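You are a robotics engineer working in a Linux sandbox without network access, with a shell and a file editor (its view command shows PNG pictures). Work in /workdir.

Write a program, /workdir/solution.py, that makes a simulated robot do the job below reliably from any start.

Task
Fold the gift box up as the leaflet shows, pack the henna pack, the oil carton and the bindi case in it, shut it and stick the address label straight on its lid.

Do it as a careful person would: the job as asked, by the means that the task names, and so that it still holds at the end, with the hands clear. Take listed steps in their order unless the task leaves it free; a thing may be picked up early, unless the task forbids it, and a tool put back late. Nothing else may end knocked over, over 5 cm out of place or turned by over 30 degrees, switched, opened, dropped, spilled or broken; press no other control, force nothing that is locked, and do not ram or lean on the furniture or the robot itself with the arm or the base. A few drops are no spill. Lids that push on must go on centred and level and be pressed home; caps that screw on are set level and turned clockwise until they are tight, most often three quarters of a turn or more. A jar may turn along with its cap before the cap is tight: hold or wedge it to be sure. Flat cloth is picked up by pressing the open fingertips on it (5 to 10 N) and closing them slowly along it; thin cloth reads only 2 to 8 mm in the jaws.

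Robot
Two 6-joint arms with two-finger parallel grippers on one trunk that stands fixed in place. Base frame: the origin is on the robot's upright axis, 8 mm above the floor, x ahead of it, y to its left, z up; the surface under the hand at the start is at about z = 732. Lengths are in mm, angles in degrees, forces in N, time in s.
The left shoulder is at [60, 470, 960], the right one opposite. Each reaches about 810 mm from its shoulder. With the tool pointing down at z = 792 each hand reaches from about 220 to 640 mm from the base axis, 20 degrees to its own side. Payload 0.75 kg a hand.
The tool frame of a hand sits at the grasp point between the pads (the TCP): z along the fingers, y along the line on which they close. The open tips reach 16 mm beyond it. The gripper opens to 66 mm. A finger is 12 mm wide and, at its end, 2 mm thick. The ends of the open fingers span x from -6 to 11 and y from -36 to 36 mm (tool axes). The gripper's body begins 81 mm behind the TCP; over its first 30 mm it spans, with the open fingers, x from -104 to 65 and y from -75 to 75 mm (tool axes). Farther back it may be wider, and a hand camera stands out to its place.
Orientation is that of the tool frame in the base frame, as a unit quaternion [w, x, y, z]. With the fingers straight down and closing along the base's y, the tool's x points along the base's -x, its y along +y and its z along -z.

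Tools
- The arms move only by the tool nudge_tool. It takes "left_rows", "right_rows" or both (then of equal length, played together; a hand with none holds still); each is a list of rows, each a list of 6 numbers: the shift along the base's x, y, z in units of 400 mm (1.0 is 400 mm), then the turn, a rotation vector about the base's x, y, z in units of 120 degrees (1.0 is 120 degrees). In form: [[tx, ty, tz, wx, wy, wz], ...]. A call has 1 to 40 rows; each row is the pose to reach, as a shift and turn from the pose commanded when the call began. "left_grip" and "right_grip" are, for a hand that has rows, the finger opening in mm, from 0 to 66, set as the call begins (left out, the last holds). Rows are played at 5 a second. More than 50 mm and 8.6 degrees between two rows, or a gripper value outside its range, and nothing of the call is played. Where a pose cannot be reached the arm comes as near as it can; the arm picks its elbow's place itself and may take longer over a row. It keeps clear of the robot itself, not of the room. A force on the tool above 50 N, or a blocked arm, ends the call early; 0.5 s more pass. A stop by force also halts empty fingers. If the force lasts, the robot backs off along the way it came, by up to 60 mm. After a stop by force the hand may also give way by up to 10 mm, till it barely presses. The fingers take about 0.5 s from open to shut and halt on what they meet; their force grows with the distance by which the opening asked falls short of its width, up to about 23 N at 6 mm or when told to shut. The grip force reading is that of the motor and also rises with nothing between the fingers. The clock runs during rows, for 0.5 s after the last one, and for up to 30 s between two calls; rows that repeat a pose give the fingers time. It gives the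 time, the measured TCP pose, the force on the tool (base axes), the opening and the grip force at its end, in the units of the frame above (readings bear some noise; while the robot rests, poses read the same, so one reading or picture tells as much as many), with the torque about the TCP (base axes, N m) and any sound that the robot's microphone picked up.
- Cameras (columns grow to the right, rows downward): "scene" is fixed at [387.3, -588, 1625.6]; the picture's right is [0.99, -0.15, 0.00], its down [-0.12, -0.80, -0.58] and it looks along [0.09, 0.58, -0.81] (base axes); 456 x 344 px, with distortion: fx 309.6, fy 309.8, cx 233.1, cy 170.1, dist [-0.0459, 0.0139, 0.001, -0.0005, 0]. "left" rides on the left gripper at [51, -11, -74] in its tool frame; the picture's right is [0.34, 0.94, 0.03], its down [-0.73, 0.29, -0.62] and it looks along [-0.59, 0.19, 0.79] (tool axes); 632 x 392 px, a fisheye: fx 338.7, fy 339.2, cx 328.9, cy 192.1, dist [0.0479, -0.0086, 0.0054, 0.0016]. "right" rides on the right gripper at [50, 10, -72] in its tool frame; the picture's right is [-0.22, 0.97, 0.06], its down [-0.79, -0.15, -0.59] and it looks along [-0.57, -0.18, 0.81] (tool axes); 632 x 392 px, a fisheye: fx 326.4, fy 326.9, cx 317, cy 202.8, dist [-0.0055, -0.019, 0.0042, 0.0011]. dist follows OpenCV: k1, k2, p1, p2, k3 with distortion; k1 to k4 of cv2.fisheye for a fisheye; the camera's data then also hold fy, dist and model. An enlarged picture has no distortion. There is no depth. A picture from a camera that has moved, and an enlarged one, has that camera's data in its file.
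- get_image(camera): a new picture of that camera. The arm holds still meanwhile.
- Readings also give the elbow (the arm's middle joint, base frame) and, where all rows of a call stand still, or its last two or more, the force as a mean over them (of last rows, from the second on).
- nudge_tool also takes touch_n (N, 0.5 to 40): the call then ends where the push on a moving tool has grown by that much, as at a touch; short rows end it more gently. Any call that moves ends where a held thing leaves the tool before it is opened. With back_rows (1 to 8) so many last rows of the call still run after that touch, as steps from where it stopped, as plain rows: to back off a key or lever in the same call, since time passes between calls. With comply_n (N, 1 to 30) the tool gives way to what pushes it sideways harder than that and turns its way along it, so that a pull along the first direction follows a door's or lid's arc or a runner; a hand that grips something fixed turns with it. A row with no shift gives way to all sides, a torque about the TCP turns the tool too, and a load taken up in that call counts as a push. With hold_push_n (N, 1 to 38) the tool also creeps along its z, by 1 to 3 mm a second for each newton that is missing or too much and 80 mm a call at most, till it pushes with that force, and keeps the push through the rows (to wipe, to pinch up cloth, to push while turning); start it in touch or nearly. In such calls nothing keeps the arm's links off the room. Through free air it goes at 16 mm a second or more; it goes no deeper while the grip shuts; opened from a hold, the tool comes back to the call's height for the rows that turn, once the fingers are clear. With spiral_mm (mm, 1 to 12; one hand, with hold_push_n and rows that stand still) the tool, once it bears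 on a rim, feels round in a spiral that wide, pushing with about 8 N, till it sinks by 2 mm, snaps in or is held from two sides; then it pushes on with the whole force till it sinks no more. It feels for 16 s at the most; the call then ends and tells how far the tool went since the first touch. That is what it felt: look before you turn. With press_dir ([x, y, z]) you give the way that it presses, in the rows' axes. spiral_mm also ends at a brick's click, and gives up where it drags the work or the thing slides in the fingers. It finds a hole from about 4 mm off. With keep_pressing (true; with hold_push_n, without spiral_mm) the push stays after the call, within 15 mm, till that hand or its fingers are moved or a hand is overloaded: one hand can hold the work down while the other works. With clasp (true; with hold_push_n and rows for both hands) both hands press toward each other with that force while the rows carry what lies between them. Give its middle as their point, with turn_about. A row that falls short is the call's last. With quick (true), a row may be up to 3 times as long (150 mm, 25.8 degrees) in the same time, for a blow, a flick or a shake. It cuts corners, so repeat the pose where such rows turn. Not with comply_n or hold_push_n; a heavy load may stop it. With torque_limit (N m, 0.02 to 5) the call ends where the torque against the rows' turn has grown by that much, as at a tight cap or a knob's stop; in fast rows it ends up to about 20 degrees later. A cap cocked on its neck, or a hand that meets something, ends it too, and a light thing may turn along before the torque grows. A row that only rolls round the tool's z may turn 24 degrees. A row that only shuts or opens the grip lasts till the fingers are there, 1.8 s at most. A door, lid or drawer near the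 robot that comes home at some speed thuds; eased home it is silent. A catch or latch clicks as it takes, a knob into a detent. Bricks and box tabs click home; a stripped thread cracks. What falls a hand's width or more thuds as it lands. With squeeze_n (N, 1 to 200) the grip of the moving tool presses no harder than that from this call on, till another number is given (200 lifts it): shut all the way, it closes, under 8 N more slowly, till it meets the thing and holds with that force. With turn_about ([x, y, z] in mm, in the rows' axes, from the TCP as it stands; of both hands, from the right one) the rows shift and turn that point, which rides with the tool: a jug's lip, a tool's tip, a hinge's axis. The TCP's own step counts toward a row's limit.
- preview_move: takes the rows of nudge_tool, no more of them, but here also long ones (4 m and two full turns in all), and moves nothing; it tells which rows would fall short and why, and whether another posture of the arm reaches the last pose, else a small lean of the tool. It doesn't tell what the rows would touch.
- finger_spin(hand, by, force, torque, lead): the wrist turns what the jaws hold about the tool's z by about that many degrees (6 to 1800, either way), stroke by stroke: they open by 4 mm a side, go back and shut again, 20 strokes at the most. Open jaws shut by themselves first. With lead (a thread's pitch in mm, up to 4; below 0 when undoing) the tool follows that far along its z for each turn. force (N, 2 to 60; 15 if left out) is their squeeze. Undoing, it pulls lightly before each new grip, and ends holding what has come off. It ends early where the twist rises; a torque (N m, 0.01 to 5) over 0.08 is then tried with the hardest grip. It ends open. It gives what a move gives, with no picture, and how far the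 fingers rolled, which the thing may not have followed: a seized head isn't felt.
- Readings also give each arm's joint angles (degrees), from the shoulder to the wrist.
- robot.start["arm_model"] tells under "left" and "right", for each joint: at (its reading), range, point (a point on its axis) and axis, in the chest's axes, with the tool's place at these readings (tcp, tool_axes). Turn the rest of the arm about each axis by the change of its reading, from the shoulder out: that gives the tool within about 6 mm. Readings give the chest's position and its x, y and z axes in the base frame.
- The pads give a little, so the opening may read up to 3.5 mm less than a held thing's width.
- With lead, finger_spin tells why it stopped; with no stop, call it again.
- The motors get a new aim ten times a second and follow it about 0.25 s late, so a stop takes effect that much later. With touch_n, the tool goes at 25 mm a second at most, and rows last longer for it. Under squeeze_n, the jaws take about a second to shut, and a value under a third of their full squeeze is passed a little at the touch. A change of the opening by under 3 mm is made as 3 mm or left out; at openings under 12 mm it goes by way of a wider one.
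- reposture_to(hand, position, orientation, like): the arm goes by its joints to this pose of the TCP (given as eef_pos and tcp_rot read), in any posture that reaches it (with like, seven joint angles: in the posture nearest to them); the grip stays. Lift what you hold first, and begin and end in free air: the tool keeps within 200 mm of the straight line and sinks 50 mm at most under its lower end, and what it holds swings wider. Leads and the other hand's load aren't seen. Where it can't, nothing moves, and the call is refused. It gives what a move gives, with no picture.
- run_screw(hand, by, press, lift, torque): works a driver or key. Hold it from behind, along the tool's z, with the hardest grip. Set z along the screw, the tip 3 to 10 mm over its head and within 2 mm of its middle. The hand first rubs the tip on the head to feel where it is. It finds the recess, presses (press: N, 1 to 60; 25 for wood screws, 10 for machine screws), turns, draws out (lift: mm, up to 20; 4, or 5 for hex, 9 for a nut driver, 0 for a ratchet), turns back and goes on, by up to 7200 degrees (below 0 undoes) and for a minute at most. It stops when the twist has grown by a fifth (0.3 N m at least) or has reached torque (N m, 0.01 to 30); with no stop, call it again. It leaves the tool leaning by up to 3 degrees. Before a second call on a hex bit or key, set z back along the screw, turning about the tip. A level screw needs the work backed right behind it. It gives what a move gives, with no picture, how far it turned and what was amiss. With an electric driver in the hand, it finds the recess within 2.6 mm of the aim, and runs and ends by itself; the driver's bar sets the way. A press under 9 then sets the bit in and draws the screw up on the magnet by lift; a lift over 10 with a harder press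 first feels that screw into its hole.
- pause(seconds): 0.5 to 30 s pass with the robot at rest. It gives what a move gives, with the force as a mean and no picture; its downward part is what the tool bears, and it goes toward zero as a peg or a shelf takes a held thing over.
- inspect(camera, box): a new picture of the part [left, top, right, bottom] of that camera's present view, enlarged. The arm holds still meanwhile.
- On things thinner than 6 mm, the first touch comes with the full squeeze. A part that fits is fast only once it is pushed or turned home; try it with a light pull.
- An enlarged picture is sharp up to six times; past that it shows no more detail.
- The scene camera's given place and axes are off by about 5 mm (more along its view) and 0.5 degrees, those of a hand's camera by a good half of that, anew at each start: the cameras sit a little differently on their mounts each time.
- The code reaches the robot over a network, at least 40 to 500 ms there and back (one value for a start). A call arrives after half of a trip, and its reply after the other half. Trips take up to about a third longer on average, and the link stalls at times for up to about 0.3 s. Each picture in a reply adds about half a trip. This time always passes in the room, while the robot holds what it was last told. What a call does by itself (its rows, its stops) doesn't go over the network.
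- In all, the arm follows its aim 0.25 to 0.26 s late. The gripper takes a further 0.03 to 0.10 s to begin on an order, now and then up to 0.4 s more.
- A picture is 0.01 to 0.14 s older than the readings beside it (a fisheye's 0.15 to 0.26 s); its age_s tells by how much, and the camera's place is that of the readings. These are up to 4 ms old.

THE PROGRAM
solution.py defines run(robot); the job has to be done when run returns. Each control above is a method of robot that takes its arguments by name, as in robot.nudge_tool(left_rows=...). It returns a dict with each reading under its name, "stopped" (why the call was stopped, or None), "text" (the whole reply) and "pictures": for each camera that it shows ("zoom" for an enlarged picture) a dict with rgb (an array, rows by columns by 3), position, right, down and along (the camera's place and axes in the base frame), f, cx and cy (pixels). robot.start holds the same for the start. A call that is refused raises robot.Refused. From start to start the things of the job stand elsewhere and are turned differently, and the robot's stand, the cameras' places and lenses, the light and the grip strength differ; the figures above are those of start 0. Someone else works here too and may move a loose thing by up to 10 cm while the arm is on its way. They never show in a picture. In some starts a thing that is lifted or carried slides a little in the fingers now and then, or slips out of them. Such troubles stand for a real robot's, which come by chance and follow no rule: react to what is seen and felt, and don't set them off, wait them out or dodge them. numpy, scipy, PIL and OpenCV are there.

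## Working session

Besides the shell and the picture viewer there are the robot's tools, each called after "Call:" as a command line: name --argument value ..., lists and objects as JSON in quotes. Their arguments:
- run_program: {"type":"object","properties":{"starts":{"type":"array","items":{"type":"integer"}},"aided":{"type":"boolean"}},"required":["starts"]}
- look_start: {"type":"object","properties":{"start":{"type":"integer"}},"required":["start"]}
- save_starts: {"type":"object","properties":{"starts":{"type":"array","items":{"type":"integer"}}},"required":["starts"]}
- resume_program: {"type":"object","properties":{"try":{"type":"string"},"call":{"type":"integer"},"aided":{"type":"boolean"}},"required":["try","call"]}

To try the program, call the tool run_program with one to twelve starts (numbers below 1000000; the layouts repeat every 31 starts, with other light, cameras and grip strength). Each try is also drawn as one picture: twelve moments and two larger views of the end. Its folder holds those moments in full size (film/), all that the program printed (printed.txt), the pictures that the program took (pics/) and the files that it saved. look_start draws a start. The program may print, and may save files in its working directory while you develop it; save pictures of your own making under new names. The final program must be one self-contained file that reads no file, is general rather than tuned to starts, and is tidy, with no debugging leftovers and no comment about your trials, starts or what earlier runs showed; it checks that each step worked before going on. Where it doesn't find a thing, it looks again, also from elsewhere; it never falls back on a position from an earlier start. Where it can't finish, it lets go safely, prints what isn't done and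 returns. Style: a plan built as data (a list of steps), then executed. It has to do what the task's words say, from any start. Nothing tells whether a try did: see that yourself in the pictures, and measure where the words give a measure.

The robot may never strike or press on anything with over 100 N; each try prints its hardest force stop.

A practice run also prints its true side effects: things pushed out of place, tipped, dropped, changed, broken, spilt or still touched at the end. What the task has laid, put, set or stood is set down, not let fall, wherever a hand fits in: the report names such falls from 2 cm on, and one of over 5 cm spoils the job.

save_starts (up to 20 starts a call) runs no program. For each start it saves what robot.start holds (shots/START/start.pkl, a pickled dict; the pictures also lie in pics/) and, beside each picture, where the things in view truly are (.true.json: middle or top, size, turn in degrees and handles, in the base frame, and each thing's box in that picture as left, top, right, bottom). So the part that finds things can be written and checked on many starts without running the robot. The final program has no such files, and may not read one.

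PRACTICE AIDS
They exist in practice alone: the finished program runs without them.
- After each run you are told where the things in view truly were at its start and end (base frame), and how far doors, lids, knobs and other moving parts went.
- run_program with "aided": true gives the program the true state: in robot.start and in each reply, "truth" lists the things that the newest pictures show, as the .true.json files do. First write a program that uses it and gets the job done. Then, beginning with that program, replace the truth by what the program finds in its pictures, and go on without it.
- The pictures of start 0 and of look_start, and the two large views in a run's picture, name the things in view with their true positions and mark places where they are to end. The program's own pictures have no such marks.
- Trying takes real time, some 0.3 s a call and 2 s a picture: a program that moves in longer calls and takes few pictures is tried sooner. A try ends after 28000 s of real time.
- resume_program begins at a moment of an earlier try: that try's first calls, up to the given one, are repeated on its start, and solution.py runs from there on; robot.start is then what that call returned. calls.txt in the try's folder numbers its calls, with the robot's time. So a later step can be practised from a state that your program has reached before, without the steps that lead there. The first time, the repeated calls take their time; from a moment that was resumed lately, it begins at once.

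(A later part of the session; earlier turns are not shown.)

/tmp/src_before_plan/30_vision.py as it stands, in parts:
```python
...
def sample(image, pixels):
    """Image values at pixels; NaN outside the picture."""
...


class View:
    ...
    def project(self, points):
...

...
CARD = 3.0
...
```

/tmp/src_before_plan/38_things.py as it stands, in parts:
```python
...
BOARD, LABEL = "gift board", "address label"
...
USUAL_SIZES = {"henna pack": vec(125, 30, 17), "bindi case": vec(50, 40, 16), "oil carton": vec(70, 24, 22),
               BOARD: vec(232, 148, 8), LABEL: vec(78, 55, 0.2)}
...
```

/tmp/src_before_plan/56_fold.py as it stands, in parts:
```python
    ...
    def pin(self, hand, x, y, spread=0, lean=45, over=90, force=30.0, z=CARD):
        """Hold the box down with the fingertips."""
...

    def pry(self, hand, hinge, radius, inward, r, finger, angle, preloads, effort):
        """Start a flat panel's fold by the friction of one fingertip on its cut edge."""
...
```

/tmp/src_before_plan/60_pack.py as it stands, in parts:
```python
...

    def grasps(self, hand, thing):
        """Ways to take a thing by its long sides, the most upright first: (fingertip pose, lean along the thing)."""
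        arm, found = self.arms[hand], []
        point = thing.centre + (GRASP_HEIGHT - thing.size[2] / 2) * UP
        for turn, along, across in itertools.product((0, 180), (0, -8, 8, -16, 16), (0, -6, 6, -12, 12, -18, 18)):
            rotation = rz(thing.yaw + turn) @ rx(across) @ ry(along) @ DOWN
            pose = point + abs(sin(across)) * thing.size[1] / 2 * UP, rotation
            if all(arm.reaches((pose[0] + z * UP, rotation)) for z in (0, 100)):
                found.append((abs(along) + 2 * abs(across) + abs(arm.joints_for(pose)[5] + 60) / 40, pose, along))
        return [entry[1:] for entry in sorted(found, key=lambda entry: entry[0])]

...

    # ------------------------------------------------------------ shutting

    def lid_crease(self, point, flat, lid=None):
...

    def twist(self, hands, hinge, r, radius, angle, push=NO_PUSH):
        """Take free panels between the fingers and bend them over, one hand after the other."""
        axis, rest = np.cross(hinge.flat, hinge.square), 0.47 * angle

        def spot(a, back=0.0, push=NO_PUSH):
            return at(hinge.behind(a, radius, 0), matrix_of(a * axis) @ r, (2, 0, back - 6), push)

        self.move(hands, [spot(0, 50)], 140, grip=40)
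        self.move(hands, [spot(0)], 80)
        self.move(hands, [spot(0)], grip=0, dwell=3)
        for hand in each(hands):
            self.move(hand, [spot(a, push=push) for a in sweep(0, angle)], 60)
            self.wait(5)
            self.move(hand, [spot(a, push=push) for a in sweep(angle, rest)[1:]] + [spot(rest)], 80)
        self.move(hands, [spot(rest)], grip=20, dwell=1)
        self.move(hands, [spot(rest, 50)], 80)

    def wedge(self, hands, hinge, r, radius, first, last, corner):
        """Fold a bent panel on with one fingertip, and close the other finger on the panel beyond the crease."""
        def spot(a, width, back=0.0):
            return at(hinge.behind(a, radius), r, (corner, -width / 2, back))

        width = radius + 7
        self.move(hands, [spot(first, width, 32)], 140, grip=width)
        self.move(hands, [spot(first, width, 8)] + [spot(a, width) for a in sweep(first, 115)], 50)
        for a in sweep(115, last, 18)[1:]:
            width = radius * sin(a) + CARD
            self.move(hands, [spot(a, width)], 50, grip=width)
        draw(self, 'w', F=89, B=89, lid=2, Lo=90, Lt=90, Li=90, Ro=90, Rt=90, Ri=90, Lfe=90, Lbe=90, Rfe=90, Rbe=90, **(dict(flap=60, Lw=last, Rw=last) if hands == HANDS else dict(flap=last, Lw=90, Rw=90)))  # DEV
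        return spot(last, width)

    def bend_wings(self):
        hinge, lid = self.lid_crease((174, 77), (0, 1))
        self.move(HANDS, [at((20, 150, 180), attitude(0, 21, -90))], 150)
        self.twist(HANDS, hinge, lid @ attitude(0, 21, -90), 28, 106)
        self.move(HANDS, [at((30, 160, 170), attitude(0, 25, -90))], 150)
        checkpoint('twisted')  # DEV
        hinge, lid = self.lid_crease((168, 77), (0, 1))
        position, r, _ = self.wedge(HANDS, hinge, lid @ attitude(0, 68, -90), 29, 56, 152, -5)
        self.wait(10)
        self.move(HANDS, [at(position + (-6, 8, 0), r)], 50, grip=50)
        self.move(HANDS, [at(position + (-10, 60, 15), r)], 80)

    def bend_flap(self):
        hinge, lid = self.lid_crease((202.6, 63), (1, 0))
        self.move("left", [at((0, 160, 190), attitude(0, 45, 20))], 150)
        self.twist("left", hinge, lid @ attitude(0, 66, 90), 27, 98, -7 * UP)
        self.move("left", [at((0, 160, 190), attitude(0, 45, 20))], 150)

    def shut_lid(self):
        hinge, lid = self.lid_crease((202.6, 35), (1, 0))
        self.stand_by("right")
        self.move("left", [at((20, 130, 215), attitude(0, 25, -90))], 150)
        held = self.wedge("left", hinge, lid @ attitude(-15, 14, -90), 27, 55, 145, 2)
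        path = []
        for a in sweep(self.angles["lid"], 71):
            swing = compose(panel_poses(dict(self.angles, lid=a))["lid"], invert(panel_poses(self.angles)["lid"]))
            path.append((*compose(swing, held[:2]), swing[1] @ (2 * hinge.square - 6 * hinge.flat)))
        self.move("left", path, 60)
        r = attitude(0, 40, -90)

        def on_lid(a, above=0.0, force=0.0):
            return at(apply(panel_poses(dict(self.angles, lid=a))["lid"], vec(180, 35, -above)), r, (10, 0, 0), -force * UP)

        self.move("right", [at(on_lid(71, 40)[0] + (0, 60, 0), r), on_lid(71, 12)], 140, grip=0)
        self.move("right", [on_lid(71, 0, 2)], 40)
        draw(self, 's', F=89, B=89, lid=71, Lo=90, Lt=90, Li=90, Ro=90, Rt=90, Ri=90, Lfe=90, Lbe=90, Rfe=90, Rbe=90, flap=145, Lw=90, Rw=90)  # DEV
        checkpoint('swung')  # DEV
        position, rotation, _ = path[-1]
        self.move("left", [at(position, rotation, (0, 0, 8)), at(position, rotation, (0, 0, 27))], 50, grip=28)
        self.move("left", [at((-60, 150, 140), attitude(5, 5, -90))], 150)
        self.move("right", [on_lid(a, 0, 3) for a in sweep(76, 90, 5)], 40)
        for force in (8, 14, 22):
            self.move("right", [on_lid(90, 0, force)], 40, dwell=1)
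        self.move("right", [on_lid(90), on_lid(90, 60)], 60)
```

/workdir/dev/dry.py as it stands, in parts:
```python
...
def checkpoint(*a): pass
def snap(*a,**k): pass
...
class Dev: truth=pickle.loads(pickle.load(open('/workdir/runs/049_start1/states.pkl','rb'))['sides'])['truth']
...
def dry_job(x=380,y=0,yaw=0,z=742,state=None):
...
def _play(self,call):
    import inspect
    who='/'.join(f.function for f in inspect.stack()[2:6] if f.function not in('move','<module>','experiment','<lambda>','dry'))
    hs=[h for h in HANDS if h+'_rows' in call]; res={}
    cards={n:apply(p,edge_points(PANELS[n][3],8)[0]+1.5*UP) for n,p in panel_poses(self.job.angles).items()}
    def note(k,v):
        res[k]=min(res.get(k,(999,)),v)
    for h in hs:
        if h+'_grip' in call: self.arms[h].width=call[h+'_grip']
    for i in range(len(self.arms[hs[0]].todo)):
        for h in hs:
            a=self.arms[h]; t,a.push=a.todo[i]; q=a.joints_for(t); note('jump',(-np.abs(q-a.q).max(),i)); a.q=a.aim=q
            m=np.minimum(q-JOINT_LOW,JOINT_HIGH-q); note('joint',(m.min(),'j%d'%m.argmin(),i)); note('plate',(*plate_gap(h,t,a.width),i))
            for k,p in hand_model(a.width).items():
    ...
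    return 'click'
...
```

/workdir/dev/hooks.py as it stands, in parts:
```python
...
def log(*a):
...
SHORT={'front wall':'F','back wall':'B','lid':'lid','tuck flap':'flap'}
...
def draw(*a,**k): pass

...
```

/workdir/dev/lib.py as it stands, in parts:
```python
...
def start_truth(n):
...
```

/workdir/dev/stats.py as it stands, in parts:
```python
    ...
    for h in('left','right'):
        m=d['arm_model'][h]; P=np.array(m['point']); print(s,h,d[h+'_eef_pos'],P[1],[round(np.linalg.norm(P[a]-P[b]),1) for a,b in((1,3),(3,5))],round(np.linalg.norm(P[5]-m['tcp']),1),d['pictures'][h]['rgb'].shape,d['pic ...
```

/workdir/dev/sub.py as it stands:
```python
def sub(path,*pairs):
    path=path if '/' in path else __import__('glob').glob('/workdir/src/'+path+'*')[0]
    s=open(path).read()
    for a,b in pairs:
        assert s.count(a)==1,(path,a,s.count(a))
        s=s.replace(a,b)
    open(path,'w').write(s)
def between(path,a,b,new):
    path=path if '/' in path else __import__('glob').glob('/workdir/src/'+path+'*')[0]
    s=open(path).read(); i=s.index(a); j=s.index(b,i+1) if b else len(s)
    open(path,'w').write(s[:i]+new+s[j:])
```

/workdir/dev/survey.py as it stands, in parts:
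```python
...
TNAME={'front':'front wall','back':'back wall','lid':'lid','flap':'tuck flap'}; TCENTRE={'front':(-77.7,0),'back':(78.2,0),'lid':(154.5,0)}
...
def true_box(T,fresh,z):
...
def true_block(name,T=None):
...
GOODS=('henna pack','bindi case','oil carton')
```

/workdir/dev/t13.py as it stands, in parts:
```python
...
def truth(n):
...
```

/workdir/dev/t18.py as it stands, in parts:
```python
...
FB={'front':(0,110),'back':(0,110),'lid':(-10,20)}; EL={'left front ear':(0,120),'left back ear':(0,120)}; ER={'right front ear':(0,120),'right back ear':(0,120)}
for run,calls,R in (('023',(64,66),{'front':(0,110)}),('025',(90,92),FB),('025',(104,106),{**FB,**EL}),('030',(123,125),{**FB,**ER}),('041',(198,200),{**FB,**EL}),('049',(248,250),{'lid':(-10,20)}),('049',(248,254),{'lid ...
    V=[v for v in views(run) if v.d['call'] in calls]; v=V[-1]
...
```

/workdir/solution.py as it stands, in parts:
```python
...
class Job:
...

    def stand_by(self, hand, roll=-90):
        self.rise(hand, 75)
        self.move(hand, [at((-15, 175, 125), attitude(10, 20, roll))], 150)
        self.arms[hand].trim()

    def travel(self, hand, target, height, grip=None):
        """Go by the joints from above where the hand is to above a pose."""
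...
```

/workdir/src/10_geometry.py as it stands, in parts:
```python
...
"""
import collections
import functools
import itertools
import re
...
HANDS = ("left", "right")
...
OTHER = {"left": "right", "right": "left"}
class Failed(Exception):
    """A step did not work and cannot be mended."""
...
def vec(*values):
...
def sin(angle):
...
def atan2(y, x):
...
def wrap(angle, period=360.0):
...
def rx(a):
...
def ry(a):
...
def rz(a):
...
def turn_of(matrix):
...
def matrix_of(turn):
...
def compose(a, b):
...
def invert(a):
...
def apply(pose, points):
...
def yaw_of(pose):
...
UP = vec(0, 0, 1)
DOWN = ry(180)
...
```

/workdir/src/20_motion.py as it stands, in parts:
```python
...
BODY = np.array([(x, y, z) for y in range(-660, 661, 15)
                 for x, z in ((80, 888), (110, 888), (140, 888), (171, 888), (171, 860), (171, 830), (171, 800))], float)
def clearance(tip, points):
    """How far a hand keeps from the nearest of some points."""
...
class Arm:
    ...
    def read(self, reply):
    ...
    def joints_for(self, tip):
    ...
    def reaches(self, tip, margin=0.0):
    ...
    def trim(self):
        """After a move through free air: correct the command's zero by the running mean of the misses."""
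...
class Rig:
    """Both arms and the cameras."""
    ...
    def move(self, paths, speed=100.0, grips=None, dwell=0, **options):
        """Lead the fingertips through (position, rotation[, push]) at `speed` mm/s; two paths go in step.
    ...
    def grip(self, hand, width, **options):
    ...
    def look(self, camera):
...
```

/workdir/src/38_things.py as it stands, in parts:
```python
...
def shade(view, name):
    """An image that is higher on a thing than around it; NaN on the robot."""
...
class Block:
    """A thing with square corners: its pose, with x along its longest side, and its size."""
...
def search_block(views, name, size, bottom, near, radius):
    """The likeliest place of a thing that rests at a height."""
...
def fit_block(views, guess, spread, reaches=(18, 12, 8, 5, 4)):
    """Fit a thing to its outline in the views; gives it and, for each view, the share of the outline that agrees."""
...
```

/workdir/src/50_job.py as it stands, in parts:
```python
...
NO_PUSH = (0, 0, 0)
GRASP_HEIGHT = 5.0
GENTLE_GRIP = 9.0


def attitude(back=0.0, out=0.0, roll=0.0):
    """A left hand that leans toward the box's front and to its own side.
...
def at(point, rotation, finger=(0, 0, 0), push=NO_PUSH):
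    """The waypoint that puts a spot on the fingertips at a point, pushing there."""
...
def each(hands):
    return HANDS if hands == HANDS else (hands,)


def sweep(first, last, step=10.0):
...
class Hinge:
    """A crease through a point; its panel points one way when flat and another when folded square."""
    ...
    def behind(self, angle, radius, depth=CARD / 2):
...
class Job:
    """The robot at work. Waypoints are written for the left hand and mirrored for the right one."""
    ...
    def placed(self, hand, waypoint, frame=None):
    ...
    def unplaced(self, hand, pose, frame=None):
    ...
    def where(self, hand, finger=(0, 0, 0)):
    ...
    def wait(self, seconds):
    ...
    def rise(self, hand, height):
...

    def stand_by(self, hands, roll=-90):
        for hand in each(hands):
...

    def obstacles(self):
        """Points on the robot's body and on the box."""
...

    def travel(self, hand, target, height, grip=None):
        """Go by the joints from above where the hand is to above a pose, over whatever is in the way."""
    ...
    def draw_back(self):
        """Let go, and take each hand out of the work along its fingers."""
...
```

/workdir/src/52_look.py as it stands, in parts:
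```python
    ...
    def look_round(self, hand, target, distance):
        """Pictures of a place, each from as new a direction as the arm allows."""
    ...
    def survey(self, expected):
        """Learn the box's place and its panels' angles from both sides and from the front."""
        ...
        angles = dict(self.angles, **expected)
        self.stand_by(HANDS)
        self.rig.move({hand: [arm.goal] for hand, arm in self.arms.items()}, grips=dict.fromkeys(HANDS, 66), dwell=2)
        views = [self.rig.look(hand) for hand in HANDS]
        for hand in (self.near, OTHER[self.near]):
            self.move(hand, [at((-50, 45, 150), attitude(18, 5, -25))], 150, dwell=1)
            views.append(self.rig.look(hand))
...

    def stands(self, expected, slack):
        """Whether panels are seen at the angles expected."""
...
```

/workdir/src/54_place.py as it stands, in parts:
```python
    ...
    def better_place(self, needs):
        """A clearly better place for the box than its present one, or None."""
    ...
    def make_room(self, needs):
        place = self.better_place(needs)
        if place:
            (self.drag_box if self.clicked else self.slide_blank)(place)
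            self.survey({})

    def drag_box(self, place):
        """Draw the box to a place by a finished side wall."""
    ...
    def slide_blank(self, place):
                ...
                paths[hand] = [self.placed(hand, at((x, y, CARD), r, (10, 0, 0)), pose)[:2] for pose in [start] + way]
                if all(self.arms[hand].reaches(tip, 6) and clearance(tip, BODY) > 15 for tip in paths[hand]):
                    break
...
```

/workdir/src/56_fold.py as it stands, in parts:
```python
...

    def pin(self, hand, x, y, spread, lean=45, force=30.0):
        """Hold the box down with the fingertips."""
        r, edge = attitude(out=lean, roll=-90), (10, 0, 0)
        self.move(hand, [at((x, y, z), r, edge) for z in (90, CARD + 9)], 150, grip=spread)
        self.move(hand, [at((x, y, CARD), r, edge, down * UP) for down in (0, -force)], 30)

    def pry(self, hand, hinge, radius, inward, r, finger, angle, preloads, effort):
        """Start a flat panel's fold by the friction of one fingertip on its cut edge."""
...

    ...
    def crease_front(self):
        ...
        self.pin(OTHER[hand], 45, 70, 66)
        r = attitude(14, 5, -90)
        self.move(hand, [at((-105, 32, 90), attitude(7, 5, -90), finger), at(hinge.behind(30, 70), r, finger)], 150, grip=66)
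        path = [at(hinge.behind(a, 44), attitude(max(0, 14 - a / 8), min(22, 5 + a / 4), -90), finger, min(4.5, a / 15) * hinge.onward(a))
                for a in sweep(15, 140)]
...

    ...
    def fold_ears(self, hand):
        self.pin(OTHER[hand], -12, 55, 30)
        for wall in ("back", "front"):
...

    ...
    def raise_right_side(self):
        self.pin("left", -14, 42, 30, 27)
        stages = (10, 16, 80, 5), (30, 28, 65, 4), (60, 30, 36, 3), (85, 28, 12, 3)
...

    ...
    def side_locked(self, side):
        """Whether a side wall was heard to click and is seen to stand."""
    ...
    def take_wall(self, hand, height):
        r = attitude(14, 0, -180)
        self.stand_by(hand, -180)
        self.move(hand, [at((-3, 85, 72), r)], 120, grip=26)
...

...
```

```bash
cd /workdir; python3 - <<'E'
exec(open('/workdir/dev/sub.py').read())
between('60','    def grasps','    # ------------------------------------------------------------ shutting','''    def best_grasp(self, gift):
        """The most upright fingertip pose that takes a gift by its long sides, and its lean along the gift."""
        arm, obstacles, found = self.arms["left"], self.obstacles(), []
        for turn, along, across in itertools.product((0, 180), (0, -8, 8, -16, 16), (0, -6, 6, -12, 12, -18, 18)):
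            rotation = gift.pose[1] @ rz(turn) @ rx(across) @ ry(along) @ DOWN
            position = gift.pose[0] + (GRASP_HEIGHT - gift.size[2] / 2 + abs(sin(across)) * gift.size[1] / 2) * UP
            way = [(position + z * UP, rotation) for z in (0, 40, 80)]
            if all(arm.reaches(pose, 2) for pose in way):
                cramped = max(0, 10 - min(clearance(pose, obstacles) for pose in way))
                found.append((abs(along) + 2 * abs(across) + 3 * cramped + abs(arm.joints_for(way[0])[5] + 60) / 40, way[0], along))
        if not found:
            raise Failed(f"the {gift.name} is out of reach")
        return min(found, key=lambda entry: entry[0])[1:]

    def approach(self, name):
        """Bring the open fingers over a gift; if it is no longer under them, find it anew."""
        gift = self.find(name)
        for _ in range(3):
            (position, rotation), along = self.best_grasp(gift)
            self.travel("left", (position, rotation), 90)
            self.rig.move({"left": [(position + 40 * UP, rotation)]}, 120, dwell=1)
            seen, (share,) = fit_block([self.rig.look("left")], gift, (3, 3, 0.01, 0.01, 0.01, 3, 0.01, 0.01, 0.01))
            log('  hover', seen.pose[0] - gift.pose[0], share)  # DEV
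            if share > 0.3 and np.linalg.norm(seen.pose[0] - gift.pose[0]) < 5:
                break
            before, gift = gift, self.find(name)
            if np.linalg.norm(before.pose[0] - gift.pose[0]) < 4:
                self.travel("left", (position, rotation), 90)
                break
        return gift, (position, rotation), along

    def holds(self, gift):
        return gift.size[1] - 7 < self.arms["left"].width < gift.size[1] + 13

    def pack(self, name, *place):
        self.rest("right")
        gift, (position, rotation), along = self.approach(name)
        above = position + 80 * UP, rotation
        self.rig.move({"left": [(position + 30 * UP, rotation)]}, 100, {"left": min(66, gift.size[1] + 21)}, 1)
        self.rig.move({"left": [(position, rotation)]}, 50, dwell=1)
        self.rig.move({"left": [(position, rotation)]}, grips={"left": 0}, dwell=6, squeeze_n=GENTLE_GRIP)
        if not self.holds(gift):
            raise Failed(f"the fingers missed the {name}")
        try:
            self.rig.move({"left": [above]})
            self.put(gift, along, *place)
        except Failed:
            if self.holds(gift) and name in self.things:
                self.travel("left", above, 90)
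                self.rig.move({"left": [above, (position + 2 * UP, rotation)]}, 60)
            raise

    def put(self, gift, along, x, y, roll, tilt, slide):
        """Set a held gift down in the box, tilted so that the hand clears the walls and the open lid."""
        width, height = self.arms["left"].width + 1, gift.size[2]
        r = (attitude(tilt, 0, roll) if roll == -90 else attitude(0, tilt, roll)) @ ry(along)
        low = vec(x, y, CARD + 4 + GRASP_HEIGHT + width / 2 * abs(sin(tilt)))
        away = [at(low - distance * r[:, 2], r) for distance in (0, 35, 75)]
        away += [at(point, attitude(15, 0, roll) @ ry(along)) for point in ((-25, 60, 100), (-30, 185, 100))]
        self.travel("left", self.placed("left", away[-1]), 90)
        for path, speed in ((away[-2:0:-1], 100), ([away[0], at(low + (slide, 0, 0), r)], 40)):
            self.move("left", path, speed, dwell=1)
            if not self.holds(gift):
                raise Failed(f"the {gift.name} slipped out of the fingers")
        self.rig.grip("left", np.hypot(width, height) + 2.5, squeeze_n=200)
        del self.things[gift.name]
        self.move("left", away[1:2], 40)
        self.move("left", away[2:], 140)

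    def packed(self, name):
        """Whether a gift's colour shows on the box's floor."""
        size = USUAL_SIZES[name]
        floor = apply(self.box, list(itertools.product(range(-48, 49, 2), range(-80, 81, 2), (CARD + size[2],))))
        for view in itertools.islice(self.look_round("left", self.box[0], 270), 3):
            area = 4 * np.sum(sample(shade(view, name), view.project(floor)) > 0.28)
            log('  packed', name, area / size[0] / size[1])  # DEV
            if area > 0.3 * size[0] * size[1]:
                return True
        return False

''')
between('60','    def twist','    def wedge','''    def twist(self, starts, hinge, r, radius, angle, push=NO_PUSH):
        """Take a free panel, which stands at its start angle, in each hand; then bend them over in turn."""
        axis, rest = np.cross(hinge.flat, hinge.square), 0.47 * angle

        def spot(a, back=0.0, push=NO_PUSH):
            return at(hinge.behind(a, radius, 0), matrix_of(a * axis) @ r, (2, 0, back - 6), push)

        for hand, start in starts.items():
            self.move(hand, [spot(start, 50)], 140, grip=40)
            self.move(hand, [spot(start)], 80)
            self.rig.grip(hand, 0)
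        for hand, start in starts.items():
            self.move(hand, [spot(a, push=push) for a in sweep(start, angle)], 60)
            self.wait(5)
            self.move(hand, [spot(a, push=push) for a in sweep(angle, rest)[1:]] + [spot(rest)], 80)
        self.move(tuple(starts), [spot(rest)], grip=20, dwell=1)
        self.move(tuple(starts), [spot(rest, 50)], 80)

''')
between('60',"        draw(self, 'w'","        return spot(last",'')
between('60',"        draw(self, 's'","        position, rotation, _ = path[-1]",'')
between('60','    def bend_wings','    def shut_lid','''    def bend_wings(self):
        hinge, lid = self.lid_crease((174, 77), (0, 1))
        self.move(HANDS, [at((20, 150, 180), attitude(0, 21, -90))], 150)
        self.twist({hand: self.angles[hand + " wing"] for hand in HANDS}, hinge, lid @ attitude(0, 21, -90), 28, 106)
        self.move(HANDS, [at((30, 160, 170), attitude(0, 25, -90))], 150)

    def crease_wings(self):
        hinge, lid = self.lid_crease((168, 77), (0, 1))
        self.move(HANDS, [at((30, 160, 170), attitude(0, 25, -90))], 150)
        position, r, _ = self.wedge(HANDS, hinge, lid @ attitude(0, 68, -90), 29, 56, 152, -5)
        self.wait(10)
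        self.move(HANDS, [at(position + (-6, 8, 0), r)], 50, grip=50)
        self.move(HANDS, [at(position + (-10, 60, 15), r)], 80)

    def bend_flap(self):
        hand, (hinge, lid) = self.near, self.lid_crease((202.6, 63), (1, 0))
        self.move(hand, [at((0, 160, 190), attitude(0, 45, 20))], 150)
        self.twist({hand: self.angles["flap"]}, hinge, lid @ attitude(0, 66, 90), 27, 98, -7 * UP)
        self.move(hand, [at((0, 160, 190), attitude(0, 45, 20))], 150)

''')
s=open('src/60_pack.py').read(); i=s.index('    def shut_lid')
t=s[i:].replace('''        self.stand_by("right")\n''','').replace('"left"','hand').replace('"right"','helper').replace('''    def shut_lid(self):
''','''    def shut_lid(self):
        """Swing the lid down with its flap pinched under it; the other hand takes over and presses it home."""
        hand, helper = self.near, OTHER[self.near]
''').replace('''        for force in (8, 14, 22):
            self.move(helper, [on_lid(90, 0, force)], 40, dwell=1)
''','''        for force in (8, 14, 22):
            self.move(helper, [on_lid(90, 0, force)], 40, dwell=1)
            log('  lid press', self.where(helper) - on_lid(90)[0])  # DEV
            if (self.where(helper) - on_lid(90)[0])[2] < -1:
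                break
''')
open('src/60_pack.py','w').write(s[:i]+t+'''
    def is_shut(self):
        self.angles["flap"] = 90
        return self.stands({"lid": 91}, 5)
''')
sub('50',("    return HANDS if hands == HANDS else (hands,)","    return (hands,) if hands in HANDS else hands"))
E
cat > src/65_label.py <<'E'

    # ------------------------------------------------------------ the label

    def peel_label(self):
        """Hook the label's free end upward with one fingertip, pinch it and peel it off the feeder."""
        self.rest(HANDS)
        edge, hinge = compose(self.find(LABEL).pose, (vec(-15, 0, 0), np.eye(3))), Hinge((0, 0, 0), (-1, 0, 0))

        def spot(point, width):
            return at(point, r, (2, -width / 2, -10))

        for lean in (15, 12, 9, 6):
            r = attitude(lean, 0, -90)
            if all(self.is_free("right", self.placed("right", spot((-32, 0, z), 66), edge)[:2]) for z in (0, 40)):
                break
        self.travel("right", self.placed("right", spot((-32, 0, 40), 66), edge), 105)
        self.move("right", [spot((-32, 0, 1), 66)], 60, dwell=1, frame=edge)
        self.move("right", [spot(hinge.behind(a, 23 - a / 40, 0), 66) for a in sweep(0, 58)], 25, dwell=1, frame=edge)
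        for width, dwell in ((44, 0), (22, 0), (0, 4)):
            self.move("right", [spot(hinge.behind(58, 21.5, 0), width)], 55, width, dwell, edge)
        self.move("right", [spot(point, 0) for point in ((0, 0, 45), (15, 0, 75), (25, 0, 110))], 30, frame=edge)

    def is_free(self, hand, tip):
        return self.arms[hand].reaches(tip, 4) and clearance(tip, BODY) > 12

    def holds_label(self):
        """Hold the label aslant over the lid, and see with the other hand's camera how it sits in the fingers."""
        self.things.pop(LABEL, None)
        over = self.placed("right", at((0, 0, LID_HEIGHT + 58), attitude(42, 0, -90)))
        self.travel("right", over, 150)
        self.rig.move({"right": [over]}, dwell=1)
        guess = Block(LABEL, compose(self.arms["right"].tip, (vec(2, 0, 22.6), LABEL_IN_HAND)), USUAL_SIZES[LABEL])
        views = []
        for point, r in (((45, 105, 140), attitude(-12, 25, -105)), ((90, 85, 150), attitude(-12, 18, -130))):
            self.move("left", [at(point, r)], 150, grip=66, dwell=1)
            views.append(self.rig.look("left"))
        self.stand_by("left")
        label, shares = fit_block(views, guess, (5, 5, 2, 2, 5, 8, 0.01, 0.01, 0.01), (30, 20, 12, 8, 5, 4))
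        log('  in hand', shares, apply(invert(guess.pose), label.pose[0]), turn_of(guess.pose[1].T @ label.pose[1]))  # DEV
        if shares.min() > 0.4:
            self.things[LABEL] = label
        return LABEL in self.things

    def stick_label(self):
        """Set the label's far end on the lid, lay it down, pin that end, let go and press the rest on."""
        hinge, (centre, axes) = Hinge((LID_MIDDLE + 39, 0, LID_HEIGHT), (-1, 0, 0)), self.things[LABEL].pose
        pinch, r = self.unplaced("right", self.arms["right"].tip, (centre, axes))
        r = ry(48) @ rz(atan2(r[1, 2], r[0, 2])) @ ry(-48) @ attitude(42, 0, -90)
        path = [hinge.behind(a, 39 - pinch[0] - (48 - a) / 20, 0) + (0, pinch[1], 0) for a in sweep(48, 8)]
        self.move("right", [at(point, r) for point in [path[0] + 8 * UP] + path], 30)
        pressing, edge = attitude(-10, 55, -90), (10, 0, 0)

        def press(x, above=0.0, force=0.0):
            return at((LID_MIDDLE + x, 0, LID_HEIGHT + above), pressing, edge, -force * UP)

        self.move("left", [at((25, 120, 130), pressing, edge), press(27, 10)], 140, grip=0)
        self.move("left", [press(27), press(27, 0, 7)], 30, dwell=2)
        self.move("right", [at(path[-1], r, (0, -5, 0))], 30, grip=10, dwell=2)
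        self.move("right", [at(path[-1] + shift, r, (0, -5, 0)) for shift in ((-20, 0, 6), (-25, 20, 40))], 35)
        self.stand_by("right")
        for x in sweep(32, -32, 13):
            self.move("left", [press(x, 12), press(x), press(x, 0, 6), press(x, 0, 6), press(x), press(x, 12)], 40)

    def label_sits(self):
        """Whether the label is seen to lie straight in the middle of the lid."""
        self.survey({"lid": 91})
        self.rest("right")
        views = list(itertools.islice(self.look_round("left", apply(self.box, (LID_MIDDLE, 0, LID_HEIGHT)), 210), 2))
        guess = search_block(views, LABEL, USUAL_SIZES[LABEL], self.box[0][2] + LID_HEIGHT, self.box[0], 60)
        label, shares = fit_block(views, guess, (8, 8, 2, 2, 3, 8, 0.01, 0.01, 0.01))
        position, _ = pose = compose(invert(self.box), label.pose)
        log('  label', shares, position, yaw_of(pose))  # DEV
        return shares.min() > 0.5 and np.hypot(position[0] - LID_MIDDLE, position[1]) < 15 and abs(wrap(yaw_of(pose), 180)) < 8
E
cat > src/70_plan.py <<'E'


# ---------------------------------------------------------------- the plan

Step = collections.namedtuple("Step", "title action check tries", defaults=(3,))


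def make_plan(job):
    def find(name):
        return Step(f"find the {name}", lambda: job.find(name), lambda: name in job.things, 2)

    def place(title, needs):
        return Step(f"make room to {title}", lambda: job.make_room(needs), lambda: not job.better_place(needs))

    def fold(title, action, angle, slack, *panels):
        return Step(title, action, lambda: job.stands(dict.fromkeys(panels, angle), slack))

    def ears(side):
        return fold(f"fold in the {side} ears", lambda: job.fold_ears(side), 96, 16, f"{side} back ear", f"{side} front ear")

    def pack(name, *place_in_box):
        return Step(f"pack the {name}", lambda: job.pack(name, *place_in_box), lambda: job.packed(name), 4)

    return [
        Step("find the flat box", job.calibrate, lambda: job.box is not None),
        find(BOARD),
        find(LABEL),
        place("fold", FOR_FOLDING),
        fold("raise the front wall", job.raise_front, 40, 20, "front"),
        fold("crease the front wall", job.crease_front, 84, 16, "front"),
        fold("raise the back wall", job.raise_back, 62, 22, "back"),
        fold("crease the back wall", job.crease_back, 84, 16, "back"),
        ears("left"),
        ears("right"),
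        fold("square the front and back walls", job.square_walls, 87, 10, "front", "back"),
        fold("raise the right side wall", job.raise_right_side, 48, 20, "right outer"),
        Step("roll in the right side wall", job.roll_right_side, lambda: job.side_locked("right")),
        place("fold the left side wall", FOR_LEFT_WALL),
        fold("raise the left side wall", job.raise_left_side, 48, 20, "left outer"),
        Step("roll in the left side wall", job.roll_left_side, lambda: job.side_locked("left")),
        place("pack", FOR_PACKING),
        pack(HENNA, 29, 0, -90, 28, 0),
        pack(OIL, -2, -34, -90, 11, 0),
        pack(BINDI, -19, 38, -180, -7, 6),
        place("shut the lid", FOR_SHUTTING),
        fold("bend the lid's wings", job.bend_wings, 60, 17, "left wing", "right wing"),
        fold("crease the lid's wings", job.crease_wings, 90, 16, "left wing", "right wing"),
        fold("bend the tuck flap", job.bend_flap, 52, 18, "flap"),
        Step("shut the lid", job.shut_lid, job.is_shut, 1),
        Step("peel the label off its feeder", job.peel_label, job.holds_label),
        Step("stick the label on the lid", job.stick_label, job.label_sits, 1),
    ]


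def carry_out(job, step):
    for _ in range(step.tries):
        try:
            step.action()
        except Failed as trouble:
            print(f"Trouble at '{step.title}': {trouble}.")
            log('TROUBLE', traceback.format_exc())  # DEV
            job.draw_back()
        if step.check():
            return
        log('CHECK FAILED', step.title)  # DEV
    raise Failed("its check failed")


def run(robot):
    job = Job(Rig(robot))
    plan = make_plan(job)
    try:
        while plan:
            carry_out(job, plan[0])
            plan.pop(0)
        print("The box is folded, packed, shut and labelled.")
    except (Failed, robot.Refused) as trouble:
        print(f"Could not {plan[0].title}: {trouble}. Not done: {'; '.join(step.title for step in plan)}.")
        with contextlib.suppress(Failed, robot.Refused):
            job.draw_back()
    if job.box:
        with contextlib.suppress(Failed, robot.Refused):
            job.rest(HANDS)
E
python3 - <<'E'
exec(open('/workdir/dev/sub.py').read())
sub('10',("import collections\n","import collections\nimport contextlib\n"))
sub('50',("GENTLE_GRIP = 9.0\n","GENTLE_GRIP = 9.0\nLID_MIDDLE, LID_HEIGHT = 2.0, 52.5\n"))
sub('65',("compose(self.arms[\"right\"].tip, (vec(2, 0, 22.6), LABEL_IN_HAND))","(apply(self.arms[\"right\"].tip, (2, 0, 22.6)), self.box[1] @ ry(48))"))
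sub('54',('''        place = self.better_place(needs)
        if place:''','''        self.survey({})
        place = self.better_place(needs)
        if place:'''),("self.arms[hand].reaches(tip, 6) and clearance(tip, BODY) > 15 for","self.is_free(hand, tip) for"))
sub('65',('''    def is_free(self, hand, tip):
        return self.arms[hand].reaches(tip, 4) and clearance(tip, BODY) > 12

''',''))
sub('50',('''    def obstacles(self):''','''    def is_free(self, hand, tip):
        return self.arms[hand].reaches(tip, 4) and clearance(tip, BODY) > 13

    def obstacles(self):'''))
E
sed -n 1,45p dev/model.py | cut -c1-200
```

```text
# ---- dev-only geometric model
import itertools
from scipy.spatial import ConvexHull
def _box(x,y,z): return np.array(list(itertools.product(x,y,z)),float)
def hand_parts(w):
    P={}
    for s in (1,-1):
        h=w/2
        P['fin%+d'%s]=np.vstack([_box((-5,10),(s*h,s*(h+2)),(0,)),_box((-24,18),(s*h,s*(h+23)),(-55,)),_box((-29,27),(s*h,s*(h+28)),(-70,-88))])
    P['rail']=_box((-38,20),(-78,78),(-120,-90)); P['cam']=_box((35,65),(-30,30),(-125,-86))
    P['mount']=np.vstack([_box((-110,-62),(-24,24),(-155,-110)),_box((-40,),(-24,24),(-150,-125))]); P['body']=_box((-30,30),(-32,32),(-235,-120))
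    return P
_H={}
def hand_model(w):
    w=int(round(w))
    if w not in _H:
        out={}
        for k,v in hand_parts(w).items():
            hull=ConvexHull(v); pts=[v]
            for a,b in {tuple(sorted(e)) for t in hull.simplices for e in itertools.combinations(t,2)}:
                pts.append(np.linspace(v[a],v[b],int(np.linalg.norm(v[a]-v[b])/7)+2))
            out[k]=(v,np.vstack(pts),hull.equations,hull.simplices)
        _H[w]=out
    return _H[w]
def hand_gap(ta,wa,tb,wb):
    best=(999,'')
    if np.linalg.norm(ta[0]-tb[0])>450: return best
    for (t1,w1,t2,w2,rev) in ((ta,wa,tb,wb,0),(tb,wb,ta,wa,1)):
        rel=compose(invert(t2),t1)
        for k,(v,pts,_,_) in hand_model(w1).items():
            p=apply(rel,pts)
            for k2,(_,_,eq,_) in hand_model(w2).items():
                best=min(best,(float((p@eq[:,:3].T+eq[:,3]).max(1).min()),k2+'/'+k if rev else k+'/'+k2))
    return best
def plate_gap(hand,tip,w):
    q=inverse(hand,(tip[0]-16*tip[1][:,2],tip[1])); pts=chain(hand,q)[1]
    def d(p):
        e=np.c_[p[:,0]-171,p[:,2]-888]; return np.linalg.norm(np.maximum(e,0),axis=1)+np.minimum(e.max(1),0)
    return min([(float(d(apply(tip,m[1])).min()),k) for k,m in hand_model(w).items()]+[(float(d(np.linspace(pts[2],pts[3],30)).min())-32,'arm')])
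def _sym(half): return half+[(x,-y) for x,y in half[::-1]]
def panel_polys(A):
    """A: dict short name -> angle; returns dict name -> mid-plane polygon in the box frame"""
    def H(p,ax,a): r=matrix_of(vec(*ax)*a); p=vec(*p,1.5); return p-r@p,r
    g=lambda k:A.get(k,0.)
    I=(np.zeros(3),np.eye(3)); F=H((-51.6,0),(0,1,0),g('F')); B=H((51.6,0),(0,-1,0),g('B')); L=compose(B,H((104.6,0),(0,-1,0),g('lid'))); T=compose(L,H((202.6,0),(0,-1,0),g('flap')))
```

```bash
cd /workdir; cat > dev/full.py <<'E'
FIRST,STOP=None,99
def tbox(): return true_box(Dev.truth,Dev.fresh,Dev.truth['gift box']['centre'][2]-1.5)
_survey=Job.survey
def _s(job,expected):
    q=Dev.quiet; Dev.quiet=True
    try: _survey(job,expected)
    finally:
        Dev.quiet=q
        if 'gift box' in Dev.truth:
            b,A=tbox(); b=compose(job.G,b)
            log('  seen',job.box[0][:2].round(),'%.1f'%yaw_of(job.box),'err',(job.box[0]-b[0])[:2].round(1),'%.1f'%(yaw_of(job.box)-yaw_of(b)),' '.join('%s %.0f/%.0f'%(SHORT[TNAME[k]],v,A.get(k,-99)) for k,v in job.angles.items() if k in TNAME and (k in expected or abs(v-A.get(k,v))>4)))
        else: log('  seen',job.box[0][:2].round(),'%.1f'%yaw_of(job.box),' '.join('%s %.0f'%(SHORT[TNAME[k]],v) for k,v in job.angles.items() if k in expected or k in('front','back','lid')))
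Job.survey=_s
_find=Job.find
def _f(job,name):
    q=Dev.quiet; Dev.quiet=True
    try: b=_find(job,name)
    finally: Dev.quiet=q
    if name in Dev.truth:
        t=true_block(name); p=compose(job.G,t.pose); log('  found',name,'err',apply(invert(p),b.pose[0]).round(1),'%.1f'%wrap(yaw_of(b.pose)-yaw_of(p),180),(b.size-t.size).round(1))
    return b
Job.find=_f
def experiment(job):
    plan=make_plan(job); Dev.quiet=not hasattr(job,'step')
    for i in range(getattr(job,'step',0) if FIRST is None else FIRST,min(STOP,len(plan))):
        job.step=i; checkpoint('s%d'%i); log('####',i,plan[i].title)
        try: carry_out(job,plan[i])
        except Failed as e:
            log('FAILED',i,traceback.format_exc()); print('FAILED',i,e)
            if job.box: snap('failed')
            return
        if i==0:
            Dev.quiet=False
            if Dev.truth: job.G=compose(job.box,invert(tbox()[0]))
    job.step=i+1; checkpoint('s%d'%(i+1)); snap('end'); job.rest(HANDS); print('OK')
E
cat > dev/dryfull.py <<'E'
import sys; ARGS=sys.argv[1:]; sys.argv=['x']
exec(open('/workdir/dev/dry.py').read())
import traceback,os
def track_box(v,b,a,r): return b,a
def agreement(*a): return np.ones(9)
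def search_block(v,name,*a): return TB[name]
def match_block(v,name,*a): return TB[name]
def fit_block(v,g,*a): return g,np.ones(len(v))
Job.holds=lambda s,g:(setattr(s.arms['left'],'width',g.size[1]-1) or True)
Job.packed=lambda s,n:bool(list(itertools.islice(s.look_round('left',s.box[0],270),2)))
_ls=Job.label_sits; Job.label_sits=lambda s:_ls(s) or True
def one(n):
    global TB
    import io,contextlib; buf=io.StringIO()
    with contextlib.redirect_stdout(buf):
        T=start_truth(n); b=T['gift box']; job=dry_job(*b['centre'][:2],b['yaw']+90,b['centre'][2]-1.5); job.first_place=job.box
        if glob.glob('/workdir/runs/055_start%d'%n): T=pickle.load(open('/workdir/runs/055_start%d/views.pkl'%n,'rb'))[-1]['truth']
        TB={g:true_block(g,T) for g in GOODS+(BOARD,LABEL) if g in T}
        if len(TB)<5: return '%d incomplete'%n
        if abs(wrap(yaw_of(TB[LABEL].pose)))>90: TB[LABEL].pose=TB[LABEL].pose[0],TB[LABEL].pose[1]@rz(180)
        P=[]
        for i,s in enumerate(make_plan(job)):
            if i==0: continue
            try: s.action(); s.check()
            except Exception: print(i,traceback.format_exc()[-600:]); break
            if 'room' in s.title: P.append('%s %.0f'%(job.box[0][:2].round(),yaw_of(job.box)))
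    return '== %d %s\n'%(n,P)+'\n'.join(dict.fromkeys(buf.getvalue().split('\n')))
from multiprocessing import Pool
print(''.join(Pool(2).map(one,eval(ARGS[0]))))
E
sed -i "s/'experiment','<lambda>','dry')/'experiment','<lambda>','dry','_m','one','mapstar','worker','run')/; s/inspect.stack()\[2:6\]/inspect.stack(0)[2:7]/" dev/dry.py
time OMP_NUM_THREADS=1 python3 dev/dryfull.py "[0,16]"
```

```text
== 0 ['[375.  40.] 0', '[375.  -5.] 0', '[375.  -5.] 0', '[375.  -5.] 0']
  pin/fold_ears R card -5 rail right wing 7
  pin/fold_ears R card -5 rail right wing 1
  fold_ear/fold_ears L card -4 rail left wing 12
  fold_ear/fold_ears L card -1 rail left wing 0
  rise/stand_by/survey R card -5 rail right wing 0
  pin/fold_ears L card -5 rail left wing 7
  pin/fold_ears L card -5 rail left wing 1
  fold_ear/fold_ears R card -4 rail right wing 12
  fold_ear/fold_ears R card -1 rail right wing 0
  rise/stand_by/survey L card -5 rail left wing 0
  pin/raise_right_side L card -7 rail lid 7
  pin/raise_right_side L card -8 rail lid 1
  lift/raise_right_side R hands -1 mount/mount 9
  rise/stand_by/survey L card -8 rail lid 0
  stand_by/survey/stands L card -0 rail flap 0
  shut_lid L card -3 rail flap 1
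  shut_lid L card -11 rail flap 2
  shut_lid L card -7 rail flap 0
  shut_lid L card -7 rail flap 1
  shut_lid L card -10 rail flap 5
== 16 ['[351. -90.] 4', '[351. -90.] 4', '[363. -15.] -8', '[363. -15.] -8']
  rise/stand_by/survey L hands 4 rail/mount 8
  rise/stand_by/survey R hands 4 rail/mount 0
  crease_front R plate -5 rail 7
  crease_front R plate -6 rail 0
  pin/fold_ears R card -5 rail right wing 7
  pin/fold_ears R card -5 rail right wing 1
  fold_ear/fold_ears L card -4 rail left wing 12
  fold_ear/fold_ears L card -1 rail left wing 0
  rise/stand_by/survey R card -5 rail right wing 3
  pin/fold_ears L card -5 rail left wing 7
  pin/fold_ears L card -5 rail left wing 1
  fold_ear/fold_ears R card -4 rail right wing 12
  fold_ear/fold_ears R card -1 rail right wing 0
  rise/stand_by/survey L card -5 rail left wing 0
  pin/raise_right_side L card -7 rail lid 7
  pin/raise_right_side L card -8 rail lid 1
  lift/raise_right_side R hands -1 mount/mount 9
  rise/stand_by/survey L card -8 rail lid 3
  stand_by/survey/stands L card -0 rail flap 0
  stand_by/take_wall/hold_wall R joint -4 j5 16
  stand_by/take_wall/drag_box R joint -4 j5 16
  put/pack L joint -11 j2 11; card -12 cam flap 8
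  put/pack L joint 1 j1 5; card -16 body flap 5
  grip/put/pack L joint 1 j1 0; card -16 body flap 0
  put/pack L joint 0 j1 4; card -15 body flap 0
  put/pack L joint -11 j2 0; card -12 cam flap 3
  shut_lid L card -3 rail flap 1
  shut_lid R plate -0 rail 3
  shut_lid R plate -3 rail 1
  shut_lid L card -11 rail flap 2
  shut_lid L card -7 rail flap 0
  shut_lid L card -7 rail flap 1
  shut_lid L card -10 rail flap 5

real	0m16.508s
user	0m31.910s
sys	0m0.122s
```

```bash
cd /workdir; python3 - <<'E'
import pickle
s=pickle.load(open('shots/0/start.pkl','rb')); m=s['arm_model']['right']
print([j['range'] for j in (m['joints'] if 'joints' in m else m) if isinstance(j,dict)] if not isinstance(m,dict) or 'joints' in m else m.keys())
exec(open('/workdir/dev/sub.py').read())
between('56','    def pin(','    def pry(','''    def pin(self, hand, x, y, spread, lean=45, force=30.0):
        """Hold the box down with the fingertips: leaning outward or, without a lean, between its walls."""
        r, edge = (attitude(0, lean, -90), (10, 0, 0)) if lean else (attitude(14, 0, -180), (-5, 0, 0))
        self.move(hand, [at((-15, 150, 110), r)] + [at((x, y, z), r, edge) for z in (80, CARD + 9)], 150, grip=spread)
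        self.move(hand, [at((x, y, CARD), r, edge, down * UP) for down in (0, -force)], 30)

''')
sub('56',("self.pin(OTHER[hand], -12, 55, 30)","self.pin(OTHER[hand], -5, 32, 40, 0)"),('self.pin("left", -14, 42, 30, 27)','self.pin("left", 5, 32, 40, 0)'),
("self.stand_by(hand, -180)","self.stand_by(hand, -160)"),
('''        r = attitude(14, 5, -90)
        self.move(hand, [at((-105, 32, 90), attitude(7, 5, -90), finger)''','''        lean = np.clip((self.box[0][0] - 342) / 2, 4, 14)
        r = attitude(lean, 5, -90)
        self.move(hand, [at((-105, 32, 90), attitude(4, 5, -90), finger)'''),("max(0, 14 - a / 8)","max(0, lean - a / 8)"))
sub('52',('''        self.stand_by(HANDS)
        self.rig.move({hand: [arm.goal] for hand, arm in self.arms.items()}, grips=dict.fromkeys(HANDS, 66), dwell=2)
''','''        for hand in sorted(HANDS, key=lambda hand: -self.where(hand)[2]):
            self.stand_by(hand)
        self.rig.move({hand: [arm.goal] for hand, arm in self.arms.items()}, grips=dict.fromkeys(HANDS, 66), dwell=1)
'''),("(-50, 45, 150)","(-60, 45, 150)"))
between('50','    def stand_by','    def is_free','''    def stand_by(self, hand, roll=-90):
        self.rise(hand, 75)
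        self.move(hand, [at((-15, 175, 125), attitude(10, 20, roll))], 150)
        self.arms[hand].trim()

''')
between('60','    def best_grasp','            rotation = gift','''    def way_in(self, slot, along, width=30):
        """Waypoints that bring a gift to its slot, tilted so that the hand clears the walls and the open lid."""
        x, y, roll, tilt, slide = slot
        r = (attitude(tilt, 0, roll) if roll == -90 else attitude(0, tilt, roll)) @ ry(along)
        low = vec(x, y, CARD + 4 + GRASP_HEIGHT + width / 2 * abs(sin(tilt)))
        return ([at(point, attitude(15, 0, roll) @ ry(along)) for point in ((-30, 185, 100), (-25, 60, 100))]
                + [at(low - distance * r[:, 2], r) for distance in (70, 35, 0)] + [at(low + (slide, 0, 0), r)])

    def best_grasp(self, gift, slot):
        """The most upright fingertip pose that takes a gift by its long sides, and its lean along the gift."""
        arm, obstacles, found = self.arms["left"], self.obstacles(), []
        leans = [along for along in ((0, -8, 8, -16, 16) if slot[2] == -90 else (0, 8, 16))
                 if all(arm.reaches(self.placed("left", waypoint)[:2]) for waypoint in self.way_in(slot, along))]
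        for turn, along, across in itertools.product((0, 180), leans, (0, -6, 6, -12, 12, -18, 18)):
''')
sub('60',("def approach(self, name):","def approach(self, name, slot):"),("self.best_grasp(gift)","self.best_grasp(gift, slot)"),
("def pack(self, name, *place):","def pack(self, name, slot):"),("self.approach(name)","self.approach(name, slot)"),("self.put(gift, along, *place)","self.put(gift, slot, along)"))
between('60','    def put(','    def packed','''    def put(self, gift, slot, along):
        width = self.arms["left"].width + 1
        way = self.way_in(slot, along, width)
        self.travel("left", self.placed("left", way[0]), 90)
        for path, speed in ((way[1:4], 100), (way[4:], 40)):
            self.move("left", path, speed, dwell=1)
            if not self.holds(gift):
                raise Failed(f"the {gift.name} slipped out of the fingers")
        self.rig.grip("left", np.hypot(width, gift.size[2]) + 2.5, squeeze_n=200)
        del self.things[gift.name]
        self.move("left", way[3:4], 40)
        self.move("left", way[2::-1], 140)

''')
sub('70',("def pack(name, *place_in_box):","def pack(name, *slot):"),("job.pack(name, *place_in_box)","job.pack(name, slot)"))
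E
time OMP_NUM_THREADS=1 python3 dev/dryfull.py "[0,2,4,6,9,11,13,14,15,16,17,19]" | grep -v "shut_lid . card" | awk '/^==/||!s[$1 $2 $3 $5]++' | cut -c1-200
```

```text
dict_keys(['at', 'range', 'point', 'axis', 'slides', 'tcp', 'tool_axes'])
== 0 ['[375.  40.] 0', '[375.  -5.] 0', '[375.  -5.] 0', '[375.  -5.] 0']
  fold_ear/fold_ears L card -4 rail left wing 12
  fold_ear/fold_ears R card -4 rail right wing 12
  lift/raise_right_side R hands -19 body/mount 9
  raise_right_side R hands -7 body/mount 0
== 2 ['[375. -55.] 0', '[375. -70.] 0', '[375.   0.] 0', '[375.   0.] 0']
  wedge/shut_lid R jump -26 3
== 4 ['[369. -90.] -8', '[ 363. -100.] 4', '[375.   0.] 0', '[375.   0.] 0']
  pin/raise_right_side L joint 2 j1 25
  rise/stand_by/survey L joint 1 j1 0
  drag_box/make_room R card -1 cam right wing 2
== 6 ['[375. -40.] 0', '[375. -40.] 0', '[375.   0.] 0', '[375.   0.] 0']
== 9 ['[375.  40.] 0', '[375.  -5.] 0', '[375.  -5.] 0', '[375.  -5.] 0']
== 11 ['[375. -40.] 0', '[375. -40.] 0', '[375.   0.] 0', '[375.   0.] 0']
== 13 ['[ 375. -100.] -8', '[369. -95.] 4', '[375.   5.] 0', '[375.   5.] 0']
  pin/fold_ears L joint 1 j1 25
  pin/raise_right_side L jump -29 22; joint -10 j2 22
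  rise/stand_by/survey L joint -5 j2 8
  wedge/shut_lid L jump -27 3
== 14 ['[375.  55.] 0', '[375.  -5.] 0', '[375.  -5.] 0', '[375.  -5.] 0']
== 15 ['[369. -85.] 0', '[369. -85.] 0', '[375.   0.] 0', '[375.   0.] 0']
  peel_label R plate 1 rail 3
== 16 ['[351. -90.] 4', '[351. -90.] 4', '[363. -15.] -8', '[363. -15.] -8']
  shut_lid R plate -0 rail 3
== 17 ['[405. 100.] 4', '[405.   0.] 4', '[393.  40.] 4', '[393.  40.] 4']
  pin/fold_ears R joint -10 j2 25
  pin/fold_ears R joint -11 j1 1
  rise/stand_by/survey R joint -11 j1 0
  raise_right_side R jump -27 0; hands -7 body/mount 0
  pinch_side/roll_right_side R joint 0 j1 2
== 19 ['[375. -40.] 0', '[375. -40.] 0', '[375.   0.] 0', '[375.   0.] 0']

real	1m45.943s
user	3m29.819s
sys	0m0.312s
```

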